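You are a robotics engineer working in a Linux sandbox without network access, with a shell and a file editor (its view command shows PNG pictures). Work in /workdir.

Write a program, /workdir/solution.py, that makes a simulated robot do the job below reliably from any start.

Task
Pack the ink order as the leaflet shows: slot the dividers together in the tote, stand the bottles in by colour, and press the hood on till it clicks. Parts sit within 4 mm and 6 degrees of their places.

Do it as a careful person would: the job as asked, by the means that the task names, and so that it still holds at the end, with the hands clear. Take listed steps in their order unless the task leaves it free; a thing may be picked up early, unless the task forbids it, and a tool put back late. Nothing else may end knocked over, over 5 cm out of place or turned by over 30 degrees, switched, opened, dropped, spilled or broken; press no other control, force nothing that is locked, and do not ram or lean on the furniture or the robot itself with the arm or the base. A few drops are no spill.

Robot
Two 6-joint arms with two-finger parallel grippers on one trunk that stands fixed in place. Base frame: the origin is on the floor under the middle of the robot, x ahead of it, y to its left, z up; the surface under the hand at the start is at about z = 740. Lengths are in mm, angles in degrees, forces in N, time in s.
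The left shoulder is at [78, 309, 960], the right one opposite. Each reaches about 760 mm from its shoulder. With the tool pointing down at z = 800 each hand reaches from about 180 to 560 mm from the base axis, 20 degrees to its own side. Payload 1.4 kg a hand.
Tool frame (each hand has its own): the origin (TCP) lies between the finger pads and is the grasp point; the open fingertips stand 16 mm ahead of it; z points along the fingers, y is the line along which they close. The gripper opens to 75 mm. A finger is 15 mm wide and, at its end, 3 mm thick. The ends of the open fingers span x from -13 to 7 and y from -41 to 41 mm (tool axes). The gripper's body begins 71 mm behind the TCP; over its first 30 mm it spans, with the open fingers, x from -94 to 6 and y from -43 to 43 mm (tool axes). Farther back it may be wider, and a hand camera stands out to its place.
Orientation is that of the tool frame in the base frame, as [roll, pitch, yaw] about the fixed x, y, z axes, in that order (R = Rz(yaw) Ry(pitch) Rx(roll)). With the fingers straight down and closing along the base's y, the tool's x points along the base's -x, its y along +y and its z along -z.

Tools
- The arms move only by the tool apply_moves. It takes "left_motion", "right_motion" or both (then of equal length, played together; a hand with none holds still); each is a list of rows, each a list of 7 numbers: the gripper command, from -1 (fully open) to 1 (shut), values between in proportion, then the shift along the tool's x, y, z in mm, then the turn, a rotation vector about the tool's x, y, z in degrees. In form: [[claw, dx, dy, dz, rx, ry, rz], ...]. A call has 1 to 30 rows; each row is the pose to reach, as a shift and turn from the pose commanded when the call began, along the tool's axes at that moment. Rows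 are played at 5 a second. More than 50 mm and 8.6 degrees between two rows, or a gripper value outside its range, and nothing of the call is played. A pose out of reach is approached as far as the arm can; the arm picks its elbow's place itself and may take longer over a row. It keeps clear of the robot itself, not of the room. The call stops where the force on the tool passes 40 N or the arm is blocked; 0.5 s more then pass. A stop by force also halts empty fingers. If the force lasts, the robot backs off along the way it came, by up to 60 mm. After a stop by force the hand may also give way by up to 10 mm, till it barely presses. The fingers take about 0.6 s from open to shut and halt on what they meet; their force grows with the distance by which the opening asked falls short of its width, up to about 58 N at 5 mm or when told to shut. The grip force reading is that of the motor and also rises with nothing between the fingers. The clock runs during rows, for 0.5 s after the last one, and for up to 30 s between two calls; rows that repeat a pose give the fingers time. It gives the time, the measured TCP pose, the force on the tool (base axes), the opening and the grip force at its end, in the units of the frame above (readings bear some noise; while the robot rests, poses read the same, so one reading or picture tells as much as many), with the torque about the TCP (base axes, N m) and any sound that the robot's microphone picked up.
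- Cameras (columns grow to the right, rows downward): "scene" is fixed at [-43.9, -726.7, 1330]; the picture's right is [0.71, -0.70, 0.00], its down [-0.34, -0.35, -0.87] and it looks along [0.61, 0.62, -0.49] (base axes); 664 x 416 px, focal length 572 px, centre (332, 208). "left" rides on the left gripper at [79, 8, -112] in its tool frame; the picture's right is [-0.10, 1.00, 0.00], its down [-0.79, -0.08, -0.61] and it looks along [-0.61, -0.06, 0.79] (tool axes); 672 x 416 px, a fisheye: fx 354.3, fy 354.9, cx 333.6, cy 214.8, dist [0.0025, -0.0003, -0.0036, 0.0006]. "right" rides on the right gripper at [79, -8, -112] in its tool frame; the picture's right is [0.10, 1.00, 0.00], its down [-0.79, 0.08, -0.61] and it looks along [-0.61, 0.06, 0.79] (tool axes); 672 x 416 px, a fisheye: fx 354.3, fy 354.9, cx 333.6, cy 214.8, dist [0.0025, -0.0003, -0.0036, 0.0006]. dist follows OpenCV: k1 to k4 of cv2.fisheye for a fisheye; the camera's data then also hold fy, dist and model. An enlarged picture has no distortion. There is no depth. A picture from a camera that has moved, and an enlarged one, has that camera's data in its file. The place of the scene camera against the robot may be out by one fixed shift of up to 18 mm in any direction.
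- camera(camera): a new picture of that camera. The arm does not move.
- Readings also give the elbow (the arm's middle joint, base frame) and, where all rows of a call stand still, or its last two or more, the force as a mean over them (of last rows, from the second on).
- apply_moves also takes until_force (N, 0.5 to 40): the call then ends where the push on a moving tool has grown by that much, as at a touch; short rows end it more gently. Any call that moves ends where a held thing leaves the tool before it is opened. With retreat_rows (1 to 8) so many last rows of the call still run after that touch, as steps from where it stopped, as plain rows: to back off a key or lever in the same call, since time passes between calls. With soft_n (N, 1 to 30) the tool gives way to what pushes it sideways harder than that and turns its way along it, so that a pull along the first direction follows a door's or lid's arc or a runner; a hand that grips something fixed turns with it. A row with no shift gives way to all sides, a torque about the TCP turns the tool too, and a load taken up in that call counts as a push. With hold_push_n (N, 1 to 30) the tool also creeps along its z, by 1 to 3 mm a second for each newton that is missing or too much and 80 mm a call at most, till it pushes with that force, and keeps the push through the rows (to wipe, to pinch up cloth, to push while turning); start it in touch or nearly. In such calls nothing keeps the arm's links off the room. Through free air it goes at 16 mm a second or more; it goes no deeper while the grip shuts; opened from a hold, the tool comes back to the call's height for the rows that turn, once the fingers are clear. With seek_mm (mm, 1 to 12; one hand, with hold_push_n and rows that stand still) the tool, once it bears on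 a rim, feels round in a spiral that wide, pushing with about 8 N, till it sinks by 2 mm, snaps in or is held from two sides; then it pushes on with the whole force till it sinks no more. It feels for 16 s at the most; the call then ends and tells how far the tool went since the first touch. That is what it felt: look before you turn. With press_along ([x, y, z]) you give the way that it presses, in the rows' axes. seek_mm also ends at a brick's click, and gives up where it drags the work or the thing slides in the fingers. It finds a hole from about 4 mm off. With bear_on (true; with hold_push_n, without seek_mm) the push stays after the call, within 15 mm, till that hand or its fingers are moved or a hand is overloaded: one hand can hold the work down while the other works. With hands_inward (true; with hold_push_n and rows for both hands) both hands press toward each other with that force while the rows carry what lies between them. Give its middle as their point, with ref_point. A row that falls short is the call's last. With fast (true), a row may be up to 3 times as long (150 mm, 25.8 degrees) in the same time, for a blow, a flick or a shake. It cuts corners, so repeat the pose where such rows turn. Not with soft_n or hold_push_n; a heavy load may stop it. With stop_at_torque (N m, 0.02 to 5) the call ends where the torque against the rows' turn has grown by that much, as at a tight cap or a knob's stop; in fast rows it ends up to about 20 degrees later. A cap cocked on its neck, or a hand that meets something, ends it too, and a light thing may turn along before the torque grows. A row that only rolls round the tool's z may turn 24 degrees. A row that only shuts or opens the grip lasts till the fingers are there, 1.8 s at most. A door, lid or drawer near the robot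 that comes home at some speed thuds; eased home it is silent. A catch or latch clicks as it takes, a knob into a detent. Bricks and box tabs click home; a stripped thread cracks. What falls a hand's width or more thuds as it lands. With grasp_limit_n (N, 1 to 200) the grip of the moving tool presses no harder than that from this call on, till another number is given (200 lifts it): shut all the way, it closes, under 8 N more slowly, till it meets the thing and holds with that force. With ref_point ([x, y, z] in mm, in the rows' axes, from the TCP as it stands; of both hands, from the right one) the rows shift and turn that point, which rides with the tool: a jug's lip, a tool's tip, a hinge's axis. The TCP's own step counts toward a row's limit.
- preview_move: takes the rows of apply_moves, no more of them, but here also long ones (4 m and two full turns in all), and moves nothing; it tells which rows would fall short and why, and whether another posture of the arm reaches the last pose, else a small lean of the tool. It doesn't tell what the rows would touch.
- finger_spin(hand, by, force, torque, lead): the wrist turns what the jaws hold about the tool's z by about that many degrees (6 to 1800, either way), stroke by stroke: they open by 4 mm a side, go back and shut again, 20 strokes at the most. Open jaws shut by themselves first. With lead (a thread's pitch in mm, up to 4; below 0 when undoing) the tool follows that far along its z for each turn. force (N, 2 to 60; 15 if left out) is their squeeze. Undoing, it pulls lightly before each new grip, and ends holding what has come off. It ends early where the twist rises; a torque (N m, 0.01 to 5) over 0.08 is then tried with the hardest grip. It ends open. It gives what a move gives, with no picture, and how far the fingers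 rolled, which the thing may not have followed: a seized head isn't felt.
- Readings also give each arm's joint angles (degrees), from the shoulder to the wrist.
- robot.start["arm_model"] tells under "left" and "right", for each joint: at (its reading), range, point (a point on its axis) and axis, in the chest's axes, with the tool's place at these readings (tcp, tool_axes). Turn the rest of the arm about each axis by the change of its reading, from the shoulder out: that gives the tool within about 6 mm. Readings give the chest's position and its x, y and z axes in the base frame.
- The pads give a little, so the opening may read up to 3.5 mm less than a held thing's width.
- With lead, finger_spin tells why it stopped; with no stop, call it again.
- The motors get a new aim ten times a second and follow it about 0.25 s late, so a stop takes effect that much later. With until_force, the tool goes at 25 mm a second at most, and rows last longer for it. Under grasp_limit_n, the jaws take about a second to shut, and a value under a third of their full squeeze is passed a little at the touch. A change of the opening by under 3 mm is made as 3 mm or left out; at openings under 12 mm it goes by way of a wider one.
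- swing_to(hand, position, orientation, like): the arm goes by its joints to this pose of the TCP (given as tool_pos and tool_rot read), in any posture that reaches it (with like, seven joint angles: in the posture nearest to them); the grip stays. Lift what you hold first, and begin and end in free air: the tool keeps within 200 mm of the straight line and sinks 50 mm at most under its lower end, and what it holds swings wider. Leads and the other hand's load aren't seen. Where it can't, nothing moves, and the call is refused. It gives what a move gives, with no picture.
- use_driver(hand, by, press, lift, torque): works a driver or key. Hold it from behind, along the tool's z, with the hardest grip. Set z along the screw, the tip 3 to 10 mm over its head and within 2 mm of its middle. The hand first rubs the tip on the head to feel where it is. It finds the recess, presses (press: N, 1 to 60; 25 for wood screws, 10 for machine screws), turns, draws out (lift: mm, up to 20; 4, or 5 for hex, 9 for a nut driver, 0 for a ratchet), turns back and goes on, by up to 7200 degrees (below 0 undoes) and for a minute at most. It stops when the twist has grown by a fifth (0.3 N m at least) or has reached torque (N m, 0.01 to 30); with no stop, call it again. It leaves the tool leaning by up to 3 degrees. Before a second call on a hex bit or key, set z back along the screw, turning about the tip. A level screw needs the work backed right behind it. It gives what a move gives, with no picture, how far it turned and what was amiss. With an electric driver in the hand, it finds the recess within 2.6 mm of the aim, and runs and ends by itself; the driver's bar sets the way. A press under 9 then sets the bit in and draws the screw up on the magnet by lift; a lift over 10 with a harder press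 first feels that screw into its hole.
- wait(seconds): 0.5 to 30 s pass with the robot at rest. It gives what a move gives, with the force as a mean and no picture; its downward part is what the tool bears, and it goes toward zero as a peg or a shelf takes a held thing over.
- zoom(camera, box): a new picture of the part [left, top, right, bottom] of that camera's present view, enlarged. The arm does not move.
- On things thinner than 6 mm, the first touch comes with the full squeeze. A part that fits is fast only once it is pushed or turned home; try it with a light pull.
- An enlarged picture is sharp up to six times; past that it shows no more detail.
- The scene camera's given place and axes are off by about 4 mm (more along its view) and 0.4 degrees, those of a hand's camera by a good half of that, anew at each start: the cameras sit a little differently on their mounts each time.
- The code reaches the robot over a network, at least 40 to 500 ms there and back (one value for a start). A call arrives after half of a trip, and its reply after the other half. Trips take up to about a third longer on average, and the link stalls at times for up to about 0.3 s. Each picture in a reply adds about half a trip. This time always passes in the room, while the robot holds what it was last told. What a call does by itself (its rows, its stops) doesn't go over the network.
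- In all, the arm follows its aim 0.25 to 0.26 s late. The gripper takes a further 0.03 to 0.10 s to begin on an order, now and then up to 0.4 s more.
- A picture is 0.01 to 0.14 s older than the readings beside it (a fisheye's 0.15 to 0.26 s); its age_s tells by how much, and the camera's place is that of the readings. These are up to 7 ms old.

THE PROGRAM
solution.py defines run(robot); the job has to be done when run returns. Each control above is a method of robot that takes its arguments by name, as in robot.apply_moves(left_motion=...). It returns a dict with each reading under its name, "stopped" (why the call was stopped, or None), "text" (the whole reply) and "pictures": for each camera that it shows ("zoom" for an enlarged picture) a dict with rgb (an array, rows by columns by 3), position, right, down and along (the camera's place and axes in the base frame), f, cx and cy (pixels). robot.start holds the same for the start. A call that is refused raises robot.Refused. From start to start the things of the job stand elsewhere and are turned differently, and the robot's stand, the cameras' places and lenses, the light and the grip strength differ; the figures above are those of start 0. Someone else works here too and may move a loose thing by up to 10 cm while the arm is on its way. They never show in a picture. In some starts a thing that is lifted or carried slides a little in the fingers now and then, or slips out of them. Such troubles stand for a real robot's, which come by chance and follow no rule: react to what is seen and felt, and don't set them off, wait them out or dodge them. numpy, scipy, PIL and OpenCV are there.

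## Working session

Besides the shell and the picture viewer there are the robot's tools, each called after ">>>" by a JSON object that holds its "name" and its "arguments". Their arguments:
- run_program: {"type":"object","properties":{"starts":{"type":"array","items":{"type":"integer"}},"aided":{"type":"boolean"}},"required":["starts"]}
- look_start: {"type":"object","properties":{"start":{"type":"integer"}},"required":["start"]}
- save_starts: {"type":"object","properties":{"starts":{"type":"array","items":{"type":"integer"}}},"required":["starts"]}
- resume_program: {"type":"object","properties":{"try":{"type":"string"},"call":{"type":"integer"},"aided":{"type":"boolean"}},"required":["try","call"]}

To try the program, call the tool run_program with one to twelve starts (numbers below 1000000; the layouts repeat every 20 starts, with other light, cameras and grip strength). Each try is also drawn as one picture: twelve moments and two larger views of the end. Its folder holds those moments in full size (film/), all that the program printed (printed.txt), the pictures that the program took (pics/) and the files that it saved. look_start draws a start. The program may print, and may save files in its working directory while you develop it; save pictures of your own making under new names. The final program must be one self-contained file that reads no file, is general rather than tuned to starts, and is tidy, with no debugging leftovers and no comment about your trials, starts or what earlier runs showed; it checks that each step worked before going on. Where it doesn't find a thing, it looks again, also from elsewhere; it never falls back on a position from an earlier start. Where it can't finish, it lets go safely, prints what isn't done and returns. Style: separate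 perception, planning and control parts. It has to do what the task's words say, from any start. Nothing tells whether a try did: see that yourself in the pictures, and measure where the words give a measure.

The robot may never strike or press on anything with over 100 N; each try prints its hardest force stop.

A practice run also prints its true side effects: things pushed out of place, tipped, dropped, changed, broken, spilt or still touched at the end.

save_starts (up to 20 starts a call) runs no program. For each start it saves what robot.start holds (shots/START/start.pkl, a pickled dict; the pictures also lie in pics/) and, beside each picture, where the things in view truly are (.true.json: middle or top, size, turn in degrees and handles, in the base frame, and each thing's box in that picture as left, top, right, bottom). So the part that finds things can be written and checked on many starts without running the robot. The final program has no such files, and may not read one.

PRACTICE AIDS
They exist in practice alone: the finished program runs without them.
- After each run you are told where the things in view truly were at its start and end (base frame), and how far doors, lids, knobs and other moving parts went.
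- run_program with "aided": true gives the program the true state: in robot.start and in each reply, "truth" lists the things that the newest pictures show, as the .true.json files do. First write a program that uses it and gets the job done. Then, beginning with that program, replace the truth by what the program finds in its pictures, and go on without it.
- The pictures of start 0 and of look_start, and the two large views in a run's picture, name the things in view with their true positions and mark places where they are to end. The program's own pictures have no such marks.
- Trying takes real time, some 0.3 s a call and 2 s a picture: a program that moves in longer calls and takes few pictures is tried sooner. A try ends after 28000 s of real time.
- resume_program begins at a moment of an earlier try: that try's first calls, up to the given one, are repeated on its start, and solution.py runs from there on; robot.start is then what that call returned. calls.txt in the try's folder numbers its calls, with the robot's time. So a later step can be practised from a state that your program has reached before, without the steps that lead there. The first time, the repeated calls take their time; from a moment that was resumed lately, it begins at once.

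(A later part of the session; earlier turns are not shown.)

```bash
cd /workdir && cat src/40_scene.py
```

```text
# =============================================================================
# Perception, part 2: where the hands and the things truly are.
# =============================================================================

PLAY = np.array([1.5, 1.5, 1.0, 0.5, 0.5, 0.5])     # how far a fit of the tote's contents may mislead
IN_FINGERS = [0.3, 1.5, 2.0, 1.0, 1.5, 0.1]         # how far a bottle may shift and turn about the grip
IN_CELL = [2.5, 2.5, 0.1, 0.1, 0.1, 0.1]            # and in its cell
OFF_CENTRE = 2.4                                    # how far from its cell's middle it may be left


class Failure(Exception):
    """A step that could not be done."""


class Calibration:
    """A Kalman filter over the errors of both arms' readings, with the tote as its landmark.

    An arm has an offset in each joint and one of the tool; the tote has x, y and yaw.
    """

    def __init__(self, linkages):
        self.linkages = linkages
        self.slices = {"left": slice(0, 12), "right": slice(12, 24)}
        self.state = np.r_[np.zeros(24), 540.0, -30.0, 0.0]
        self.doubt = np.diag(np.r_[np.tile([1, 3, 4, 4, 2, 3.5, 3, 3, 3, 0.5, 0.5, 0.5], 2), 45, 60, 6] ** 2)
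        self.last = {side: linkage.at for side, linkage in linkages.items()}
        for side, y in (("left", 150), ("right", -150)):
            joints = linkages[side].solve(pose([480, y, 850], tool_rotation(0, 20)))[0]
            slopes = slopes_of(lambda change: self.tool(side, joints, change)[:3, 3], 27)
            self._update(slopes, np.zeros(3), np.eye(3) * 6.0 ** 2)

    def tool(self, side, joints, change=0):
        errors = (self.state + change)[self.slices[side]]
        return nudge(self.linkages[side].forward(joints + errors[:6])[0], errors[6:])

    def tote(self, change=0):
        x, y, yaw = (self.state + change)[24:]
        return upright([x, y, TABLE], yaw)

    def joints(self, side, tools):
        """The readings at which the tool truly has these poses, and the room left to the limits."""
        linkage, errors = self.linkages[side], self.state[self.slices[side]]
        joints, slack = linkage.solve(np.asarray(tools) @ inverse(nudge(np.eye(4), errors[6:])))
        return joints - errors[:6], np.minimum(slack, linkage.room(joints - errors[:6]))

    def drift(self, side, joints):
        """The errors change a little with the posture, and the joints have some play."""
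        moved = np.abs(joints - self.last[side])
        play = np.minimum(moved, [0.2, 0.1, 0.1, 0.1, 0.1, 0.1]) + 0.012 * moved + 0.02
        shift = 0.3 + 0.02 * np.linalg.norm(moved)
        index = np.arange(27)[self.slices[side]]
        self.doubt[index, index] += np.r_[play, [shift] * 3, [shift / 6] * 3] ** 2
        self.last[side] = joints

    def expect(self, side, joints, mount, place=np.eye(4), on_tote=True):
        """The pose in the camera's frame of a place on the tote or in the room, and its slopes by the state."""
        def seen(change=0):
            where = self.tote(change) @ place if on_tote else place
            return inverse(self.tool(side, joints, change) @ mount) @ where

        self.drift(side, joints)
        expected = seen()
        return expected, slopes_of(lambda change: offset(expected, seen(change)), 27)

    def learn(self, side, joints, mount, fit):
        """Take in a fit of the tote."""
        noise = fit.doubt + np.diag([0.15, 0.15, 0.15, 0.05, 0.05, 0.05]) ** 2
        before, doubt = self.state.copy(), self.doubt.copy()
        for _ in range(3):
            self.doubt = doubt.copy()
            expected, slopes = self.expect(side, joints, mount)
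            surprise = offset(expected, fit.frame) + slopes @ (self.state - before)
            self.state = before.copy()
            self._update(slopes, surprise, noise)

    def _update(self, slopes, surprise, noise):
        gain = self.doubt @ slopes.T @ np.linalg.inv(slopes @ self.doubt @ slopes.T + noise)
        self.state = self.state + gain @ surprise
        self.doubt = self.doubt - gain @ slopes @ self.doubt
        self.doubt = (self.doubt + self.doubt.T) / 2


@dataclass(eq=False)
class Thing:
    name: str
    body: Body                  # its shape in pictures
    hull: Body                  # its shape as an obstacle
    place: np.ndarray           # its pose in its holder's frame
    holder: object = None       # a hand, the tote, the rack, or None for the table
    width: float = 0.0          # where it is gripped
    colour: int = OTHER
    weight: float = 0.0
    sightings: int = 0          # how often a look over the table has found it
    corrections: int = 0        # how often it has been taken up again to centre it

    @property
    def frame(self):
        return self.place if self.holder is None else self.holder.frame @ self.place

    @property
    def middle(self):
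        return apply(self.frame, self.body.middle)

    def move_to(self, frame, holder=None):
        self.holder = holder
        self.place = frame if holder is None else inverse(holder.frame) @ frame


def new_bottle(colour, place, holder=None):
    return Thing(f"{COLOUR_NAMES[colour]} bottle", BOTTLES[colour], BOTTLE_HULL, place, holder, 2 * CAP_RADIUS, colour,
                 BOTTLE_WEIGHT)


def nearest_cell(place):
    return min(ALL_CELLS, key=lambda cell: np.linalg.norm(cell - place[:3, 3]))


def is_lying(frame):
    return frame[2, 2] < 0.7


def end_for_end(frame):
    """A lying bottle turned round about its label."""
    return frame @ pose([0, 0, 74], turn([180, 0, 0]))


class Tote:
    name, body, hull, holder, colour = "tote", TOTE, TOTE_HULL, None, OTHER

    def __init__(self, calibration):
        self.calibration = calibration

    @property
    def frame(self):
        return self.calibration.tote()


class Scene:
    """What is known of the things, and how pictures bring it up to date."""

    def __init__(self, calibration, hands):
        self.calibration, self.hands = calibration, hands
        self.tote = Tote(calibration)
        self.things = [self.tote]
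        self.misses = []            # the tool's poses for the grasps that failed
        self.rack = Thing("rack", RACK, RACK_HULL, np.eye(4))
        self.hood = Thing("hood", HOOD, HOOD, np.eye(4), width=2 * HANDLE_SIZE[1], weight=HOOD_WEIGHT)
        self.dividers = [Thing("long divider" if length == LONG else "short divider", DIVIDERS[length],
                               DIVIDERS[length], place, self.rack, 3.0)
                         for length, place in zip(RACK_LENGTHS, RACK_PLACES)]

    def add(self, *things):
        self.things += [thing for thing in things if thing not in self.things]

    def forget(self, *things):
        self.things = [thing for thing in self.things if thing not in things]

    def bottles(self, colours=BOTTLES):
        return [thing for thing in self.things if thing.colour in colours]

    def bottle_in(self, cell):
        return next((bottle for bottle in self.bottles() if bottle.holder is self.tote
                     and np.linalg.norm(bottle.place[:2, 3] - cell[:2]) < PITCH / 2), None)

    def missing_colours(self):
        return [colour for colour, cells in CELLS.items() if len(self.bottles([colour])) < len(cells)]

    def all_found(self):
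        """Whether there is a bottle for each cell, with those that lie seen more than once."""
        return (all(len(self.bottles([colour])) == len(cells) for colour, cells in CELLS.items())
                and all(bottle.sightings > 1 for bottle in self.bottles() if is_lying(bottle.frame)))

    def is_packed(self, bottle):
        """Whether a bottle stands on the floor of a cell of its colour."""
        return bottle.holder is self.tote and bottle.place[2, 2] > np.cos(np.radians(5)) and any(
            np.abs(bottle.place[:3, 3] - cell).max() < 6 for cell in CELLS[bottle.colour])

    def is_off_centre(self, bottle):
        """Whether a packed bottle stands too far from the middle of its cell; each correction allows a little more."""
        return self.is_packed(bottle) and (np.linalg.norm((bottle.place[:3, 3] - nearest_cell(bottle.place))[:2])
                                           > OFF_CENTRE + 0.3 * bottle.corrections)

    def hiding(self, hand, *apart):
        """The bodies that may hide something from a hand's camera, in the camera's frame."""
        to_camera = inverse(hand.camera)
        placed = [(hand_body(other.opening, 3 if other is hand else 4), to_camera @ other.frame)
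                  for other in self.hands.values()]
        return placed + [(thing.body, to_camera @ thing.frame) for thing in self.things if thing not in apart]

    @staticmethod
    def with_parts(thing, parts):
        return Group([(thing.body, np.eye(4))] + [(part.body, part.place) for part in parts])

    def spread(self, hand, frame, own, on_tote):
        """The doubt about a thing's pose in a hand's picture: its own, and that about the hand."""
        place = inverse(self.tote.frame) @ frame if on_tote else frame
        slopes = self.calibration.expect(hand.side, hand.joints, hand.mount, place, on_tote)[1]
        return np.diag(np.square(own)) + slopes @ self.calibration.doubt @ slopes.T

    @staticmethod
    def fix_on_fingers(hand, view):
        """Correct the camera's place on a hand by where its picture shows the open fingers."""
        stated, body = inverse(hand.stated_mount), fingertips_body()
        fits = [fit_body(view, body, stated, np.diag([2, 2, 1.2, 0.1, 0.1, 0.1]) ** 2, reach=4.0, spacing=2.0,
                         start=nudge(stated, [x, y, 0, 0, 0, 0]))
                for x, y in itertools.product((-2.5, 0, 2.5), (-3, 0, 3))]
        hand.mount = inverse(max(fits, key=lambda fit: fit.support).frame)

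    def fix_on_tote(self, hand, view, least=0.3, loose=None):
        """Correct a hand's readings by where its picture shows the tote.  Tells whether it does.

        What stands in the tote helps to find it, but has some play, so its own edges have the last word.
        """
        parts = [thing for thing in self.things if thing.holder is self.tote and thing not in (self.hood, loose)]
        others = self.hiding(hand, self.tote, *parts)
        whole = Group([(TOTE, np.eye(4)), (NEST, np.eye(4)), *((part.body, part.place) for part in parts)])
        rough = find_body(view, whole, inverse(hand.camera) @ self.tote.frame,
                          self.spread(hand, self.tote.frame, [2, 2, 2, 0.6, 0.6, 0.6], True), others, max(least, 0.4))
        if rough.support < least or rough.points < 50:
            return False
        others += [(body, rough.frame @ place) for body, place in whole.parts[1:]]
        fit = fit_body(view, TOTE, rough.frame, rough.doubt + np.diag(PLAY) ** 2, others, 4.0)
        self.calibration.learn(hand.side, hand.joints, hand.mount, fit)
        return True

    def measure(self, hand, view, thing, own, least=0.4, guesses=None, tries=4, body=None):
        """Update a thing's pose from a hand's picture; own is the doubt about each guess at it.

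        Tells how well the picture supports it, or 0 where that is too little.
        """
        parts = [divider for divider in self.dividers if divider.holder is thing]
        body = body or self.with_parts(thing, parts)
        others, marker = self.hiding(hand, thing, *parts), HANDLE if thing is self.hood else None
        fit = max((find_body(view, body, inverse(hand.camera) @ guess,
                             self.spread(hand, guess, own, thing.holder is self.tote), others,
                             tries=tries, marker=marker) for guess in guesses or [thing.frame]),
                  key=lambda found: found.worth)
        if fit.support < least or fit.points < 15:
            return 0.0
        thing.move_to(hand.camera @ fit.frame, thing.holder)
        return fit.support

    def measure_held(self, hand, view):
        """A held bottle may slide and swing in the fingers; its distance, which shows poorly, stays as gripped."""
        bottle, spread = hand.load, spread_about(inverse(hand.gripped)[:3, 3], IN_FINGERS)
        guesses = [inverse(hand.mount) @ hand.gripped @ pose(-slide * UP) for slide in (0, 5, 10)]
        fit = max((find_body(view, bottle.body, guess, spread, self.hiding(hand, bottle), tries=1)
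                   for guess in guesses), key=lambda found: found.worth)
        if fit.support >= 0.25 and fit.points >= 15:
            bottle.place = hand.mount @ fit.frame
        if fit.support >= 0.5 and fit.points >= 15:
            hand.gripped = hand.gripped @ pose(offset(hand.gripped, bottle.place)[2] * UP)

    def measure_packed(self, hand, view, bottle):
        """Update where in its cell a bottle stands, from a picture in which the tote has been found."""
        centred = upright(nearest_cell(bottle.place), yaw_of(bottle.place))
        return self.measure(hand, view, bottle, IN_CELL, 0.2, [self.tote.frame @ centred], tries=1)

    def find_rack(self, hand, view):
        """The rack with the dividers that are in it, to the left of the tote."""
        beside = self.tote.frame @ pose([-10, 250, 0])
        for shift, own in (((0, 0), (35, 20)), ((-60, 40), (40, 40)), ((40, 60), (40, 40))):
            if self.measure(hand, view, self.rack, [*own, 1, 0.3, 0.3, 8], 0.48, [shifted(beside, [*shift, 0])]):
                self.add(self.rack, *(divider for divider in self.dividers if divider.holder is self.rack))
                return True
        return False

    def find_hood(self, hand, view):
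        """The hood on the table, by its yellow handle."""
        count, _, stats, middles = cv2.connectedComponentsWithStats(
            (likeness(view.rgb, YELLOW) > 0.5).astype(np.uint8))
        for blob in sorted(range(1, count), key=lambda index: -stats[index, cv2.CC_STAT_AREA])[:3]:
            spot = on_level(hand.camera, view.rays(middles[blob]), TABLE + HANDLE_CENTRE[2])
            if stats[blob, cv2.CC_STAT_AREA] < 150 or not 200 < spot[0] < 850:
                continue
            guesses = [upright([*spot[:2], TABLE], yaw) for yaw in range(-90, 90, 30)]
            if self.measure(hand, view, self.hood, [6, 6, 1, 0.3, 0.3, 10], 0.42, guesses, tries=2):
                self.add(self.hood)
                return True
        return False

    def find_bottles(self, hand, view, toppled=False):
        """Bring the bottles on the table up to date: add the new ones and forget those that are gone."""
        unseen = [bottle for bottle in self.bottles() if bottle.holder is None]
        taken = [(thing.hull, thing.frame) for thing in self.things if thing not in unseen]
        for colour, guess in bottle_guesses(view, hand.camera, toppled):
            middle = apply(guess, BOTTLE_HULL.middle)
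            core = apply(guess, [(0, 0, z) for z in (20, 45, 70)])
            marks, share = (BOTTLE_FLANKS, 0.65) if is_lying(guess) else (BOTTLE_TOP, 0.6)
            if (any(body.clearance(apply(inverse(frame), core)).min() < 14 for body, frame in taken)
                    or self.in_view(hand, view, apply(guess, marks), *unseen)[1].mean() < share):
                continue
            known = [old for old in unseen if np.linalg.norm(middle - old.middle) < 38]
            bottle = next((old for old in known if old.colour == colour), None) or new_bottle(colour, guess)
            own, guesses = (([1, 8, 6, 8, 0.3, 0.1], [guess, end_for_end(guess)]) if is_lying(guess)
                            else ([6, 6, 1, 0.3, 0.3, 0.1], [guess]))
            if self.measure(hand, view, bottle, own, 0.5, guesses, tries=0):
                bottle.sightings += 1
                taken.append((bottle.hull, bottle.frame))
                unseen = [old for old in unseen if old not in known]
                self.forget(*known)
                self.add(bottle)
        self.forget(*[bottle for bottle in unseen if self.colour_share(hand, view, bottle) < 0.35])

    def find_packed(self, hand, view):
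        """Bring the bottles in the tote up to date; one that is missing may have fallen into a free cell."""
        def merit(bottle):
            return self.measure_packed(hand, view, bottle) + np.nan_to_num(self.colour_share(hand, view, bottle)) / 2

        for bottle in filter(None, map(self.bottle_in, ALL_CELLS)):
            if self.colour_share(hand, view, bottle) < 0.3:
                self.forget(bottle)
            else:
                self.measure_packed(hand, view, bottle)
        for colour in self.missing_colours():
            guesses = [new_bottle(colour, pose(cell), self.tote) for cell in ALL_CELLS if not self.bottle_in(cell)]
            merits = [merit(guess) for guess in guesses]
            if max(merits, default=0) > (0.82 if colour == BLACK else 0.5):     # an empty cell is dark, too
                self.add(guesses[np.argmax(merits)])

    def in_view(self, hand, view, points, *apart):
        """The points' pixels, and which of the points the picture shows."""
        seen = apply(inverse(hand.camera), points)
        pixels = view.project(seen)
        free = trace(self.hiding(hand, *apart), unit(seen))[0] > np.linalg.norm(seen, axis=1)
        return pixels, free & view.contains(pixels, 5) & (seen[:, 2] > 0)

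    def colour_share(self, hand, view, bottle):
        """How much of a bottle's top has its colour in a picture; not a number if that is hidden."""
        pixels, shown = self.in_view(hand, view, apply(bottle.frame, BOTTLE_TOP), bottle)
        return view.likeness_at(pixels[None, shown], bottle.colour, 1.5).mean() if shown.mean() > 0.45 else np.nan


def bottle_guesses(view, camera, toppled):
    """The poses on the table where the colours are those of a bottle, as (colour, pose), standing ones first."""
    across = np.arange(-540, 540, 4) + np.copysign(140, camera[1, 3])
    grid = np.stack(np.meshgrid(np.arange(200, 800, 4), across, TABLE), -1)[:, :, 0]
    facing = np.arctan2(camera[1, 3] - grid[..., 1], camera[0, 3] - grid[..., 0])

    def ring(radius, height, angles):
        return [np.stack([radius * np.cos(a), radius * np.sin(a), height + 0 * a], -1)
                for a in facing + np.radians(angles)[:, None, None]]

    patterns = [(np.eye(4), [*BOTTLE_TOP, *ring(BOTTLE_RADIUS, 55, [-45, 0, 45])],
                 ring(BOTTLE_RADIUS, 44, [-45, 0, 45]) + ring(CAP_RADIUS + 4, BOTTLE_HEIGHT, [130, 180, 230]))]
    for heading in range(0, 360, 15) if toppled else ():
        frame = lying([0, 0, BOTTLE_RADIUS], heading)
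        coloured = [(5, s * y, z) for y, z in ((12, 8), (14, 62), (8, 78), (7, 96)) for s in (-1, 1)]
        plain = [(20, 0, 37), (0, 0, 122), *[(0, s * y, z) for y, z in ((34, 60), (23, 98)) for s in (-1, 1)]]
        patterns.append((frame, apply(frame, coloured), apply(frame, plain)))
    scores = {colour: [] for colour in BOTTLES}
    for _, *parts in patterns:
        parts = [[view.project(apply(inverse(camera), grid + point)) for point in part] for part in parts]
        for colour in BOTTLES:
            inside, beside = (np.mean([view.likeness_at(pixels, colour, 1.0) for pixels in part], 0) for part in parts)
            scores[colour].append(cv2.GaussianBlur(inside - 0.45 * beside, (0, 0), 0.7) * (inside > 0.6))
    for kind in (slice(0, 1), slice(1, None))[:1 + toppled]:
        found = []
        for colour, maps in scores.items():
            score, which = np.max(maps[kind], 0), np.argmax(maps[kind], 0)
            peaks = (score > 0) & (score == cv2.dilate(score, np.ones((7, 7))))
            found += [(merit, colour, shifted(patterns[kind][index][0], spot))
                      for merit, index, spot in zip(score[peaks], which[peaks], grid[peaks])]
        yield from (item[1:] for item in sorted(found, key=lambda item: -item[0])[:60])


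def on_level(camera, rays, height):
    """Where rays from a camera meet a level plane."""
    rays = rays @ camera[:3, :3].T
    return camera[:3, 3] + rays * (height - camera[2, 3]) / np.minimum(rays[..., 2:], -1e-3)
```

```bash
cd /workdir && cat src/30_vision.py src/25_kinematics.py
```

```text
# =============================================================================
# Perception, part 1: pictures, colours, and fitting shapes to their edges.
# =============================================================================

# For each material the range of log(red / green) and log(blue / green).
HUES = {
    PLASTIC: ((-0.36, 0.04), (0.00, 0.36)),
    WOOD: ((0.02, 0.75), (-0.80, -0.15)),
    CARD: ((-0.05, 0.55), (-0.85, -0.15)),
    LABEL: ((-0.20, 0.20), (-0.22, 0.18)),
    BLACK: ((-0.28, 0.22), (-0.25, 0.28)),
    BLUE: ((-1.50, -0.15), (0.42, 1.60)),
    RED: ((0.70, 3.00), (-0.50, 0.60)),
    YELLOW: ((0.00, 0.45), (-3.00, -0.80)),
}
RIM_HUES = {**HUES, YELLOW: ((0.00, 0.45), (-3.00, -0.20))}     # gloss pales a face that is seen edge-on


def likeness(rgb, material, hues=HUES):
    """How well colours agree with a material, from 0 to 1."""
    if material not in hues:
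        return np.ones(rgb.shape[:-1], np.float32)
    logs = np.log(rgb + np.float32(6))
    miss = 0
    for channel, (low, high) in zip((0, 2), hues[material]):
        hue = logs[..., channel] - logs[..., 1]
        miss = miss + (hue - np.clip(hue, low, high)) ** 2
    return np.exp(-miss / np.float32(2 * 0.06 ** 2))


class View:
    """A picture with its camera.  Points are given in the camera's frame."""

    def __init__(self, picture):
        self.rgb = picture["rgb"].astype(np.float32)
        axes = nearest_rotation([picture[name] for name in ("right", "down", "along")])
        self.camera = pose(picture["position"], axes)
        self.focal = np.array([picture["f"], picture.get("fy", picture["f"])])
        self.centre = np.array([picture["cx"], picture["cy"]]) - 0.5
        self.fisheye = picture.get("model") == "fisheye"
        self.distortion = np.array(picture["dist"] if self.fisheye else np.zeros(4), float)
        self.size = np.array(self.rgb.shape[1::-1])
        self._likeness = {}

    def _bend(self, angle):
        return 1 + sum(k * angle ** (2 * i + 2) for i, k in enumerate(self.distortion))

    def project(self, points):
        points = np.asarray(points, float)
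        if not self.fisheye:
            return points[..., :2] / np.maximum(points[..., 2:], 1e-3) * self.focal + self.centre
        angle = np.arctan2(np.linalg.norm(points[..., :2], axis=-1, keepdims=True), points[..., 2:])
        return unit(points[..., :2]) * angle * self._bend(angle) * self.focal + self.centre

    def rays(self, pixels):
        flat = (np.asarray(pixels, float) - self.centre) / self.focal
        if not self.fisheye:
            return unit(np.concatenate([flat, np.ones_like(flat[..., :1])], -1))
        bent = np.linalg.norm(flat, axis=-1, keepdims=True)
        angle = bent / self._bend(bent)
        return np.concatenate([unit(flat) * np.sin(angle), np.cos(angle)], -1)

    def contains(self, pixels, border=0):
        return np.all((pixels >= border) & (pixels <= self.size - 1 - border), axis=-1)

    def sample(self, pixels):
        """Colours at an array of (rows, columns, 2) pixel places."""
        return cv2.remap(self.rgb, pixels.astype(np.float32), None, cv2.INTER_LINEAR,
                         borderMode=cv2.BORDER_REPLICATE)

    def likeness_at(self, pixels, material, blur):
        """The likeness to a material round (rows, columns, 2) pixel places."""
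        if (material, blur) not in self._likeness:
            half = cv2.resize(self.rgb, None, fx=0.5, fy=0.5, interpolation=cv2.INTER_AREA)
            alike = likeness(half, material)
            if material == BLACK:
                alike *= np.clip(4 - 5 * half[..., 1] / np.median(half[..., 1]), 0, 1)
            self._likeness[material, blur] = cv2.GaussianBlur(alike, (0, 0), blur / 2)
        return cv2.remap(self._likeness[material, blur], (pixels / 2 - 0.25).astype(np.float32), None,
                         cv2.INTER_LINEAR, borderValue=0.3)


class EdgeSet:
    """The visible edge points of one body, and the picture's edges that may be theirs."""

    def __init__(self, view, placed, index, reach, spacing=4.0):
        self.view, self.index, self.spacing = view, index, spacing
        self._predict(placed)
        self._search(reach)

    def _predict(self, placed):
        view, (body, frame) = self.view, placed[self.index]
        points, directions = body.outline(inverse(frame)[:3, 3], self.spacing)
        seen = apply(frame, points)
        pixels = view.project(seen)
        along = view.project(apply(frame, points + 0.5 * directions)) - pixels
        keep = view.contains(pixels, 5) & (seen[:, 2] > 5) & (np.linalg.norm(along, axis=1) > 0.15)
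        keep[keep] = trace(placed, unit(seen[keep]))[0] > np.linalg.norm(seen[keep], axis=1) - 1.5
        points, seen, pixels = points[keep], seen[keep], pixels[keep]
        across = unit(along[keep]) @ np.array([[0.0, 1.0], [-1.0, 0.0]])
        rays = [view.rays(pixels + step * across) for step in (-3.0, -1.0, 1.0, 3.0)]
        depth, material, normal, owner = (
            part.reshape(4, len(points), *part.shape[1:]) for part in trace(placed, np.vstack(rays)))

        def step_between(i, j):
            gap = np.abs(np.sum((rays[j] * depth[j][:, None] - rays[i] * depth[i][:, None]) * normal[i], 1))
            return (gap > 4) & ((owner[i] >= 0) | (owner[j] >= 0)) | (material[i] != material[j])

        def crease_between(i, j):
            return np.linalg.norm(normal[i] - normal[j], axis=1) > 0.45

        crowded = step_between(0, 1) | step_between(2, 3)
        busy = crease_between(0, 1) | crease_between(2, 3)
        keep = ~crowded & (step_between(1, 2) | crease_between(1, 2) & ~busy)
        keep &= (material != HAND).all(0) & (owner[1:3] == self.index).any(0)
        _, first = np.unique(np.round(points[keep] / 0.3), axis=0, return_index=True)
        keep = np.flatnonzero(keep)[first]
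        self.points, self.pixels, self.across = points[keep], pixels[keep], across[keep]
        self.sides = material[1:3, keep]
        self.scale = view.focal[0] / np.linalg.norm(seen[keep], axis=1)

    def _search(self, reach):
        candidates = max(6, int(0.8 * reach))
        self.places, self.merits = np.zeros((2, len(self.points), candidates))
        if not len(self.points):
            return
        half = int(np.clip(reach * np.median(self.scale), 5, 70))
        steps = np.arange(-half - 2, half + 3.0)
        line = self.pixels[:, None] + steps[:, None] * self.across[:, None]
        along = self.across[:, None, ::-1] * [1, -1]
        profile = np.mean([self.view.sample(line + k * along) for k in (-2.4, -0.8, 0.8, 2.4)], 0)
        slope = np.linalg.norm(profile[:, 2:] - profile[:, :-2], axis=2)
        faint = (self.sides == GLASS).any(0) & (self.sides != YELLOW).all(0)
        if faint.any():
            slope[faint] = self._faint_slope(line[faint], along[faint])
        before, here, after = slope[:, :-2], slope[:, 1:-1], slope[:, 2:]
        sides = profile[:, :-4], profile[:, 4:]
        contrast = np.maximum(here - 2.0, 0) / (8 + 0.1 * profile[:, 2:-2].mean(2))
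        merit = contrast / (contrast + 0.6) * ((here >= before) & (here > after))
        merit *= self.view.contains(line[:, 2:-2], 2)
        for colours, materials in zip(sides, self.sides):
            for material in np.unique(materials):
                rows = materials == material
                merit[rows] *= 0.05 + 0.95 * likeness(colours[rows], material, RIM_HUES)
        peak = steps[2:-2] + np.clip(0.5 * (after - before) / (2 * here - before - after + 1e-6), -1, 1)
        best = np.argsort(-merit, axis=1)[:, :candidates]
        self.merits = np.take_along_axis(merit, best, 1)
        self.places = np.take_along_axis(peak, best, 1)

    def _faint_slope(self, line, along):
        """The edges of clear things show only as a step that keeps on along them."""
        profiles = np.array([self.view.sample(line + k * along) for k in np.linspace(-30, 30, 25)])
        steps = np.sort(profiles[:, :, 2:] - profiles[:, :, :-2], axis=0)[7:-7].mean(0)
        return np.minimum(3 * np.linalg.norm(steps, axis=2), 30 + 0.01 * np.linalg.norm(steps, axis=2))

    def moved(self, frame):
        """How far each point has moved across its edge, in pixels, with the body at frame."""
        return np.sum((self.view.project(apply(frame, self.points)) - self.pixels) * self.across, 1)

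    def slopes(self, frame):
        """How fast the points move as the body shifts and turns."""
        return slopes_of(lambda step: self.moved(nudge(frame, step)), 6, 0.01).T

    def equations(self, moved, slopes, blur):
        """The normal equations for a step that takes the points to their likeliest edges."""
        sigma = np.maximum(blur * self.scale, 0.8)
        gaps = self.places - moved[..., None]
        belief = self.merits * np.exp(-0.5 * (gaps / sigma[:, None]) ** 2)
        total = belief.sum(-1)
        weights = total / (total + 0.15) / sigma ** 2 * self.spacing / 12.0
        wanted = (belief * gaps).sum(-1) / (total + 1e-9)
        return (slopes * weights[..., None, :]) @ slopes.T, (weights * wanted) @ slopes.T

    def support(self, moved, blur=0.0):
        """For each point the merit of the edge that it lies on."""
        gaps = (self.places - moved[..., None]) / np.maximum(blur * self.scale, 1.2)[:, None]
        return (self.merits * np.exp(-0.5 * gaps ** 2)).max(-1, initial=0)


@dataclass
class Fit:
    frame: np.ndarray      # the body's pose in the camera's frame
    support: float         # the mean merit of the edges under its outline, 0 to 1
    points: int
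    doubt: np.ndarray      # the covariance of its shift and turn

    @property
    def worth(self):
        return self.support * min(self.points, 60)


def fit_body(view, body, expected, spread, others=(), reach=8.0, start=None, spacing=4.0):
    """Fit one body to the picture's edges, among other bodies that may hide it.

    spread is the covariance of the expected pose's shift and turn along the body's
    axes.  reach is how far its outline may be from the picture's, in mm.
    """
    prior = np.linalg.inv(spread)
    frame = expected if start is None else start
    while True:
        edges = EdgeSet(view, [(body, frame), *others], 0, reach, spacing)
        if len(edges.points) < 8:
            return Fit(frame, 0.0, len(edges.points), spread)
        for blur in reach * np.array([0.5, 0.35, 0.25, 0.18, 0.12, 0.12]):
            information, wish = edges.equations(edges.moved(frame), edges.slopes(frame), blur)
            frame = nudge(frame, np.linalg.solve(information + prior, wish + prior @ offset(frame, expected)))
        if reach < 2.0:
            return Fit(frame, float(edges.support(edges.moved(frame)).mean()), len(edges.points),
                       np.linalg.inv(information + prior))
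        reach /= 2.5


def fits_around(view, body, expected, spread, others, centre):
    """Fits from the few best poses that many random guesses about a centre slide to."""
    edges = EdgeSet(view, [(body, centre), *others], 0, 18.0, 5.0)
    if len(edges.points) < 8:
        return []
    prior, slopes, home = np.linalg.inv(spread), edges.slopes(centre), offset(centre, expected)
    sizes = np.geomspace(0.25, 1.6, 60)[:, None]
    steps = sizes * np.random.default_rng(0).multivariate_normal(np.zeros(6), spread, len(sizes))
    for blur in (3.5, 2.8, 2.2, 1.7, 1.3, 1.0, 1.0):
        information, wish = edges.equations(steps @ slopes, slopes, blur)
        steps += np.linalg.solve(information + prior, (wish + (home - steps) @ prior)[..., None])[..., 0]
    scores = edges.support(steps @ slopes, 1.0).sum(1) - 0.5 * np.sum((steps - home) @ prior * (steps - home), 1)
    chosen = []
    for step in steps[np.argsort(-scores)]:
        if all(np.abs((step - other) @ slopes / edges.scale).max() > 3 for other in chosen):
            chosen.append(step)
    return [fit_body(view, body, expected, spread, others, 4.0, nudge(centre, step)) for step in chosen[:3]]


def colour_probes(view, body, frame, others, step):
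    """Points on the body with their materials, and points beside it, where these must be absent."""
    corners = view.project(apply(frame, body.corners))
    pitch = step * view.focal[0] / np.linalg.norm(apply(frame, body.middle))
    low = np.maximum(corners.min(0) - 4 * pitch, 0)
    high = np.minimum(corners.max(0) + 4 * pitch, view.size)
    nothing = np.zeros((0, 3)), np.zeros(0, int), np.zeros(0)
    if np.any(high - low < 4 * pitch):
        return nothing
    grid = np.stack(np.meshgrid(*(np.arange(a, b, pitch) for a, b in zip(low, high))), -1)
    rays = view.rays(grid.reshape(-1, 2))
    depth, material, _, owner = trace([(body, frame), *others], rays)
    inside = (owner == 0).reshape(grid.shape[:2])
    if not inside.any():
        return nothing
    away, nearest = distance_transform_edt(~inside, return_indices=True)
    nearest = np.ravel_multi_index(nearest, inside.shape).ravel()
    keep = (away.ravel() < 3.1) & (owner <= 0)
    keep &= np.isin(material[nearest], list(HUES))
    points = apply(inverse(frame), rays * depth[nearest, None])
    return points[keep], material[nearest][keep], np.where(owner == 0, 1.0, -0.7)[keep]


def search_body(view, body, expected, spread, others=(), step=9.0, seed=0):
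    """A rough pose from the colours alone: rounds of random guesses, each about the last one's best."""
    random = np.random.default_rng(seed)
    prior, cloud, mean = np.linalg.inv(spread), spread, np.zeros(6)
    for blur in (12, 9, 7, 5, 4, 3, 3, 2, 2, 2):
        frame = nudge(expected, mean)
        points, materials, weights = colour_probes(view, body, frame, others, step)
        if len(points) < 10:
            break
        steps = random.multivariate_normal(mean, cloud, 240)
        turns = Rotation.from_rotvec(steps[:, 3:], degrees=True).as_matrix()
        pixels = view.project(apply(expected, points @ turns.transpose(0, 2, 1) + steps[:, None, :3]))
        score = -0.002 * np.sum(steps @ prior * steps, 1)
        for material in np.unique(materials):
            mine = materials == material
            share = weights[mine] / np.sqrt(mine.sum() * len(mine))
            score += view.likeness_at(pixels[:, mine], material, blur) @ share
        best = steps[np.argsort(-score)[:24]]
        cloud = 0.3 * cloud + 0.7 * (best - mean).T @ (best - mean) / len(best)
        mean = best.mean(0)
    return nudge(expected, mean)


def find_body(view, body, expected, spread, others=(), enough=0.5, tries=4, marker=None):
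    """Fit a body near where it is expected, and failing that wherever its colours show it to be."""
    near = best = fit_body(view, body, expected, spread, others)
    marker, fits = marker or body, []
    for seed in range(tries):
        if seed == 0:
            fits = fits_around(view, body, expected, spread, others, expected)
        elif best.support < enough or best.points < 30:
            start = search_body(view, marker, expected, spread, others, min(9, marker.radius / 10), seed)
            fits = [fit_body(view, body, expected, spread, others, start=start),
                    *fits_around(view, body, expected, spread / 4, others, start)]
        best = max([best, *fits], key=lambda found: found.worth)
    return best if best.worth > 1.08 * near.worth else near


# =============================================================================
# The arms' kinematics.
# =============================================================================

class Linkage:
    """One arm: a swivel, three parallel joints, a sideways wrist joint and a roll."""

    def __init__(self, start, side):
        model = start["arm_model"][side]
        used = np.linalg.norm(model["axis"], axis=1) > 0.5
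        self.at, self.limits = np.array(model["at"])[used], np.array(model["range"])[used]
        self.points = np.array(model["point"])[used] + start["chest position"]
        self.axes = unit(np.array(model["axis"])[used])
        self.tool = pose(np.add(model["tcp"], start["chest position"]), nearest_rotation(model["tool_axes"]))
        _, shoulder, elbow, pitch, swing, roll = self.points
        wrist = roll + self.axes[5] * ((swing - roll) @ self.axes[5])
        self.wrist = apply(inverse(self.tool), wrist)
        self.lengths = np.linalg.norm(np.diff([shoulder, elbow, pitch, wrist], axis=0), axis=1)
        angles = self._angles(self.tool)[0]
        self.signs = np.sign(wrap(self._angles(self.forward(self.at + 1)[0])[0] - angles))
        self.zero = self.at - self.signs * angles

    def forward(self, joints):
        """The tool's pose, and each joint's point and axis."""
        frame, points, axes = np.eye(4), [], []
        for point, axis, change in zip(self.points, self.axes, joints - self.at):
            points.append(apply(frame, point))
            axes.append(frame[:3, :3] @ axis)
            rotation = turn(axis * change)
            frame = frame @ pose(point - rotation @ point, rotation)
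        return frame @ self.tool, np.array(points), np.array(axes)

    def _angles(self, tools):
        upper, lower, hand = self.lengths
        x, z = tools[..., :3, 0], tools[..., :3, 2]
        wrist = tools[..., :3, :3] @ self.wrist + tools[..., :3, 3]
        out = unit((wrist - self.points[0]) * [1, 1, 0])
        left = np.cross(UP, out)
        link = unit(z - left * np.sum(z * left, -1, keepdims=True))
        span = wrist - hand * link - self.points[1, 2] * UP - self.points[0] * [1, 1, 0]
        ahead = np.sum(span * out, -1) - np.hypot(*(self.points[1] - self.points[0])[:2])
        far = np.hypot(ahead, span[..., 2])
        bend = np.arccos(np.clip((far ** 2 - upper ** 2 - lower ** 2) / (2 * upper * lower), -1, 1))
        shoulder = np.arctan2(ahead, span[..., 2]) - np.arctan2(lower * np.sin(bend),
                                                                upper + lower * np.cos(bend))
        pitch = np.pi / 2 - np.arctan2(link[..., 2], np.sum(link * out, -1))
        across = np.cross(link, left)
        angles = [np.arctan2(out[..., 1], out[..., 0]), shoulder, bend, pitch - shoulder - bend,
                  np.arcsin(np.sum(z * left, -1)),
                  np.arctan2(np.sum(np.cross(x, across) * z, -1), -np.sum(x * across, -1))]
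        return np.degrees(np.stack(angles, -1)), upper + lower - far

    def solve(self, tools):
        """The joint angles for tool poses, and the reach that is left, in mm."""
        angles, slack = self._angles(np.asarray(tools))
        return wrap(self.signs * angles + self.zero), slack

    def room(self, joints):
        """The degrees left to the nearest joint limit, or to a nearly straight elbow."""
        to_limit = np.minimum(joints - self.limits[:, 0], self.limits[:, 1] - joints).min(-1)
        return np.minimum(2 * (to_limit - 1.5), joints[..., 2] - self.zero[2] - 19)
```

View /workdir/tmp/m.png

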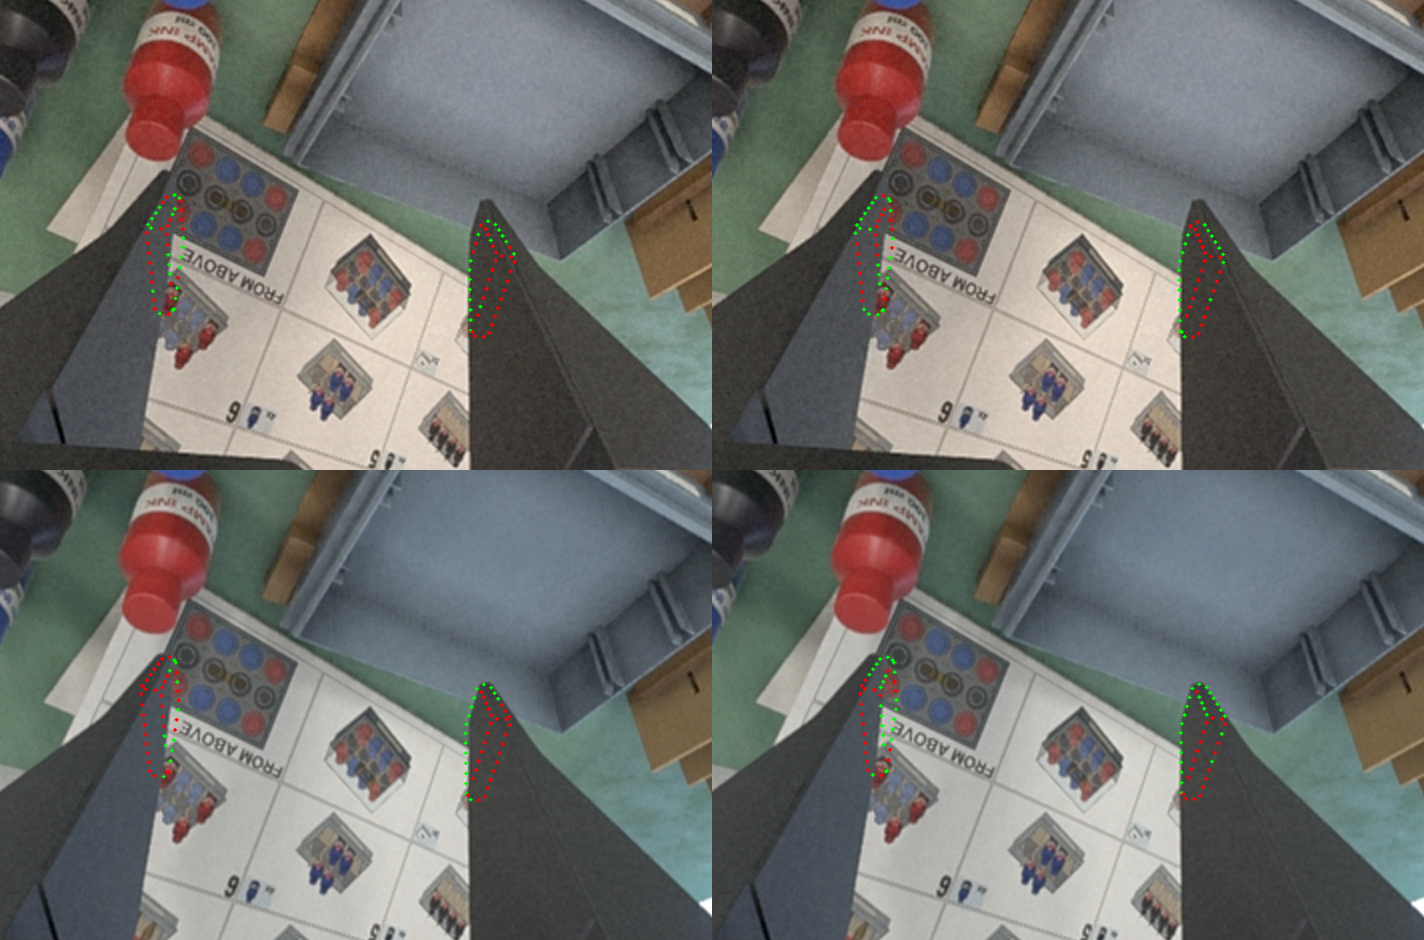

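```bash
cd /workdir && cat tmp/mnt.py; echo ------; cat dev/rp.py; echo -----; ls runs/038_start242 runs/038_start242/pics | head -30; ls runs | wc -l; du -sh runs; ls shots | wc -l; cat dev/trace.py
```

```text
import sys;sys.path.insert(0,'/workdir/dev')
from rp import *
import rp as _r,re
def vec(s): return np.array([float(x) for x in s.split()])
for d in sorted(glob.glob('runs/03[679]_start*')):
    run=d[5:];snaps=pickle.load(open(d+'/snap.pkl','rb'))[0]
    job,sc,hand,v=replay(run,max(snaps))
    L=open(d+'/log.txt').read().splitlines();fl=[]
    for i,l in enumerate(L):
        if l.startswith('  stands'):
            g=[m for m in L[i-14:i] if 'gate[' in m]
            if g: fl.append(vec(re.search(r'land\[([^\]]*)\]',g[-1]).group(1))[2])
    print(run,*[offset(inverse(h.stated_mount),inverse(h.mount))[:3] for h in sc.hands.values()],'floor %.1f'%np.median(fl))
ims=[]
for run in ('039_start242','039_start262'):
    job,sc,hand,v=replay(run,2);v=picture(run,1);hand=sc.hands['right']
    for m in (hand.stated_mount,hand.mount):
        im=draw(v,[(fingertips_body(),inverse(m))],s=2);h,w=im.shape[:2];ims.append(im[int(h*.6):int(h*.95),int(w*.25):int(w*.78)])
tile(ims,2,'tmp/m.png')
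------
import sys;sys.path.insert(0,'/workdir/dev')
from dl import *
class _R: pass
_C={}
def _load(run):
    if run not in _C:
        d='/workdir/runs/'+run
        _C[run]=pickle.load(open(d+'/snap.pkl','rb'))+(sorted(glob.glob(d+'/pics/*_zoom.png'),key=lambda f:int(f.split('/')[-1].split('_')[0])),)
    return _C[run]
def picture(run,pic):
    f=_load(run)[3][pic-1];p=json.load(open(f[:-4]+'.json'));p['rgb']=cv2.imread(f)[:,:,::-1];return View(p)
def replay(run,pic,job=None):
    """job, scene, hand, view as they were when that picture was taken (things kept if job is given)"""
    snaps,start,pics,_=_load(run);side,s=snaps[pic];new=job is None
    if new:
        r=_R();r.start={**start,'pictures':pics};job=Job(r)
    sc=job.scene;c=sc.calibration;c.state,c.doubt,c.last=s['state'].copy(),s['doubt'].copy(),dict(s['last'])
    for k,h in s['hands'].items(): vars(sc.hands[k]).update(h)
    for name,colour,place,kind,di in s['things'] if new else ():
        t=sc.dividers[di] if di is not None else sc.rack if name=='rack' else sc.hood if name=='hood' else new_bottle(colour,place)
        t.place=place;t.holder={None:None,'tote':sc.tote,'rack':sc.rack,**sc.hands}[kind];sc.add(t)
        if kind in sc.hands: sc.hands[kind].load=t
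    return job,sc,sc.hands[side],picture(run,pic)
def show(sc): return ' '.join(b.name[:3]+'~'*int(is_lying(b.frame))+str(np.round(b.middle[:2]).astype(int)) for b in sc.bottles())
-----
runs/038_start242:
calls.txt
film
film.png
pics
printed.txt
solution.py

runs/038_start242/pics:
000_left.json
000_left.png
000_right.json
000_right.png
000_scene.json
000_scene.png
003_zoom.json
003_zoom.png
006_zoom.json
006_zoom.png
008_zoom.json
008_zoom.png
011_zoom.json
011_zoom.png
014_zoom.json
014_zoom.png
016_zoom.json
016_zoom.png
020_zoom.json
020_zoom.png
023_zoom.json
213
29G	runs
20


# ---------------- development layer ----------------
import time as _time, traceback as _tb, pickle as _pk
np.set_printoptions(precision=1, suppress=True, linewidth=200)
_S = dict(view=None, n=0, pic=0, t=0, truth=None, calls=0)
_LOG = open("log.txt", "w")
def _p(*a):
    print(*a, file=_LOG, flush=True)
def _f(v, d=1):
    return "[" + " ".join(f"{x:.{d}f}" for x in np.ravel(v)) + "]"
def _pz(T):
    return _f(np.r_[T[:3, 3], turn_of(T)])
def _overlay(view, placed, tag):
    im = view.rgb[:, :, ::-1]
    if _S.get("oview") is not view:
        _S["oview"], _S["oim"] = view, np.clip(255 * (im / np.percentile(im, 98)) ** 0.8, 0, 255).astype(np.uint8).copy()
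        cv2.putText(_S["oim"], str(_S["pic"]), (3, 18), 0, .6, (0, 255, 255), 1, cv2.LINE_AA)
    im = _S["oim"]
    e = EdgeSet(view, placed, 0, 1.5, 4.0); sup = e.support(e.moved(placed[0][1]))
    for p, q in zip(e.pixels, sup):
        cv2.circle(im, tuple(int(round(x)) for x in p * 8), 9, (0, 255, 0) if q > .25 else (0, 0, 255), -1, cv2.LINE_AA, 3)
    cv2.imwrite(f"o{_S['pic']:03d}.jpg", im, [cv2.IMWRITE_JPEG_QUALITY, 88])
def _wrap(owner, name):
    def deco(fn):
        old = owner[name] if isinstance(owner, dict) else getattr(owner, name)
        new = lambda *a, **k: fn(old, *a, **k)
        if isinstance(owner, dict): owner[name] = new
        else: setattr(owner, name, new)
    return deco
_EV = []
_NAMES = {id(HOOD): "hood", id(HANDLE): "handle", **{id(b): "div" for b in DIVIDERS.values()}, **{id(b): "bottle" for b in BOTTLES.values()}}
@_wrap(globals(), "find_body")
def _(old, view, body, expected, spread, others=(), *a, **k):
    t = _time.process_time(); fit = old(view, body, expected, spread, others, *a, **k)
    _p(f"      fit {_NAMES.get(id(body), 'tote' if body.radius > 150 else 'rack')} s{fit.support:.2f} n{fit.points} d{_f(offset(expected, fit.frame))} {_time.process_time() - t:.1f}s")
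    _overlay(view, [(body, fit.frame), *others], "")
    return fit
@_wrap(Hand, "look")
def _(old, self, *a, **k):
    view = old(self, *a, **k); _S["pic"] += 1; _S["calls"] += 1
    _EV.append(("look", self.side, _S["t"], self.joints))
    _p(f"    look {self.side} pic{_S['pic']} f{view.focal[0]:.0f}")
    return view
@_wrap(Hand, "_take")
def _(old, self, reply):
    old(self, reply); _S["t"] = reply.get("t", 0); _S["calls"] += reply is not _S.get('last'); _S['last'] = reply
@_wrap(Hand, "_play")
def _(old, self, aims, **k):
    before = self.joints; stopped = old(self, aims, **k)
    _EV.append(("play", self.side, _S["t"], before, np.array(aims), self.joints, self.reply[self.side + "_joint angles"], self.force, stopped, self.load and self.load.name))
    snd = [l for l in self.reply["text"].split("\n") if any(w in l.lower() for w in ("sound", "heard", "reach", "click", "thud"))]
    _p(f"    play {self.side} c{_S['calls']} t{_S['t']:.0f} n{len(aims)} dq{_f(self.joints - before, 2)} lag{_f(aims[-1] - self.joints, 2)} b{self.joints[2] - self.linkage.zero[2]:.0f} z{self.frame[2, 3] - TABLE:.1f} F{_f(self.force, 0)} w{self.opening:.1f}", stopped or "", *snd)
    return stopped
@_wrap(Hand, "step")
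def _(old, self, change, *a, **k):
    before = self.joints; r = old(self, change, *a, **k)
    _EV.append(("step", self.side, change, self.joints - before, a, k, self.joints[2] - self.linkage.zero[2], self.load and self.load.name))
    _p(f"   step want{_f(change, 2)} got{_f(self.joints - before, 2)}")
    return r
@_wrap(Job, "enter")
def _(old, self, hand, locate, gate):
    def show():
        t = self.tote.frame @ gate.goal @ pose(gate.key); rider = hand.load.place @ pose(gate.key)
        e = offset(t, hand.tool_at(hand.lowered(hand.joints, rider, t[2, 3])) @ rider); e[2] = (hand.frame @ rider)[2, 3] - t[2, 3]
        _p(f"  gate{_f(gate.key, 0)} land{_f(e)}")
    def loc():
        r = locate(); show(); return r
    show(); r = old(self, hand, loc, gate); _p("  enter", r)
    return r
@_wrap(Job, "feel_through")
def _(old, self, hand, locate, gate):
    r = old(self, hand, locate, gate); _p("  feel", r, _f(offset(self.tote.frame @ gate.goal @ pose(gate.key), hand.load.frame @ pose(gate.key)))); return r
@_wrap(Job, "seated")
def _(old, self, frame, seat):
    r = old(self, frame, seat); _p("  seated", r, _f(offset(self.tote.frame @ seat, frame))); return r
@_wrap(Hand, "push")
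def _(old, self, joints, force):
    r = old(self, joints, force); _p(f"  push {force} tip{_f(apply(inverse(self.calibration.tote()) @ self.frame, FINGERTIP))} F{_f(self.force)} dq{_f(self.joints - joints)}"); return r
@_wrap(Job, "watch")
def _(old, self, watcher, thing, *a, **k):
    r = old(self, watcher, thing, *a, **k)
    if thing is self.scene.hood: _p("  hood", _f(offset(self.tote.frame @ HOOD_SEAT, thing.frame)), "in hand", _pz(thing.place))
    return r
@_wrap(Job, "steer")
def _(old, self, hand, locate, goal, *a, **k):
    r = old(self, hand, locate, goal, *a, **k)
    _p(f"  steer {r} left{_f(offset(hand.frame, goal()))}")
    return r
def _plan(r):
    return f"{r.thing.name} {r.hand.side} g{r.grip[0, 3]:.0f} lean{angle_between(r.grip[:3, 2], -UP):.0f} cost{r.cost:.0f} from{_f(r.source[:2, 3], 0)} to{_f(r.goal[:3, 3], 0)} tilt{angle_between(r.goal[:3, 2], UP):.0f}" if r.hand else "none"
@_wrap(globals(), "plan_divider")
def _(old, *a, **k):
    r = old(*a, **k); _p(" plan", _plan(r)); return r
@_wrap(globals(), "plan_bottle")
def _(old, *a, **k):
    r = old(*a, **k); _p(" plan", _plan(r)); return r
for _n in ("plan_raising", "plan_clearing", "plan_hood", "plan_centring"):
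    @_wrap(globals(), _n)
    def _(old, *a, **k):
        r = old(*a, **k); _p(" plan", old.__name__, _plan(r)); return r
@_wrap(Scene, "find_packed")
def _(old, self, *a, **k):
    r = old(self, *a, **k); _p("  packed", *[b.name[:3] + _f(b.place[:3, 3] - min(CELLS[b.colour], key=lambda c: np.linalg.norm(c - b.place[:3, 3]))) for b in self.bottles() if b.holder is self.tote]); return r
_print = print
def print(*a, **k):
    if "file" not in k: _p("!!", *a, f"call {_S['calls']} t {_S['t']:.0f}")
    _print(*a, **k)
@_wrap(Scene, "find_bottles")
def _(old, self, *a, **k):
    r = old(self, *a, **k); _p("  bottles", *[b.name[:3] + "~" * int(is_lying(b.frame)) + _f(b.middle[:2], 0) for b in self.bottles() if b.holder is None], len(self.bottles())); return r
def _step(name):
    @_wrap(Job, name)
    def _(old, self, *a, **k):
        a0 = a; a = [x.thing if isinstance(x, Transfer) else x for x in a]
        _p(f"== {name}", *[getattr(x, "name", x) for x in a if isinstance(x, (int, str, Thing))], f"call {_S['calls']} t {_S['t']:.0f}")
        r = old(self, *a0, **k)
        for x in a:
            if isinstance(x, Thing): _p(f"== {name} done: {x.name} in tote frame", _pz(inverse(self.tote.frame) @ x.frame), "base", _f(x.frame[:3, 3]))
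        return r
for _n in ("survey", "take_divider", "set_divider", "take_bottle", "set_bottle", "set_down", "bear_down", "press_hood", "inspect_cells", "survey_bottles", "let_go", "right_up", "take_hood", "set_hood"):
    _step(_n)
_run = run
def run(robot):
    try:
        _run(robot)
    except Exception:
        _p(_tb.format_exc()); print(_tb.format_exc()[-600:])
    _pk.dump(_EV, open("ev.pkl", "wb"))
    print("calls", _S["calls"], "t", _S["t"], "cpu", round(_time.process_time()))
_SNAP = {}
def _snap(sc):
    c = sc.calibration
    def kind(h): return None if h is None else "tote" if h is sc.tote else "rack" if h is sc.rack else h.side
    return dict(state=c.state.copy(), doubt=c.doubt.copy(), last=dict(c.last),
        hands={k: dict(read=h.read, joints=h.joints, mount=h.mount, opening=h.opening) for k, h in sc.hands.items()},
        things=[(t.name, t.colour, t.place, kind(t.holder), sc.dividers.index(t) if t in sc.dividers else None) for t in sc.things if t is not sc.tote])
@_wrap(Scene, "__init__")
def _(old, self, *a):
    old(self, *a); _S["scene"] = self
@_wrap(Hand, "look")
def _(old, self, *a, **k):
    v = old(self, *a, **k); _SNAP[_S["pic"]] = (self.side, _snap(_S["scene"])); return v
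_run2 = run
def run(robot):
    _run2(robot)
    _pk.dump((_SNAP, {k: v for k, v in robot.start.items() if k != "pictures"}, {k: {a: (b[:1, :1] * 0 + np.zeros_like(b) if a == "rgb" else b) for a, b in v.items()} for k, v in robot.start["pictures"].items()}), open("snap.pkl", "wb"))
_TRUTH = {}
@_wrap(Hand, "_call")
def _(old, self, control, **k):
    r = old(self, control, **k)
    if r.get("truth"): _TRUTH[_S["pic"] + ("zoom" in r["pictures"]), "zoom" in r["pictures"]] = r["truth"]
    return r
@_wrap(Job, "set_bottle")
def _(old, self, hand):
    b = hand.load; r = old(self, hand); _p("  stands", b.name[:3], b.corrections, _f(nearest_cell(b.place)[:2], 0), _f(b.place[:3, 3] - nearest_cell(b.place))); return r
_run3 = run
def run(robot):
    _run3(robot)
    if _TRUTH: _pk.dump(_TRUTH, open("truth.pkl", "wb"))
```

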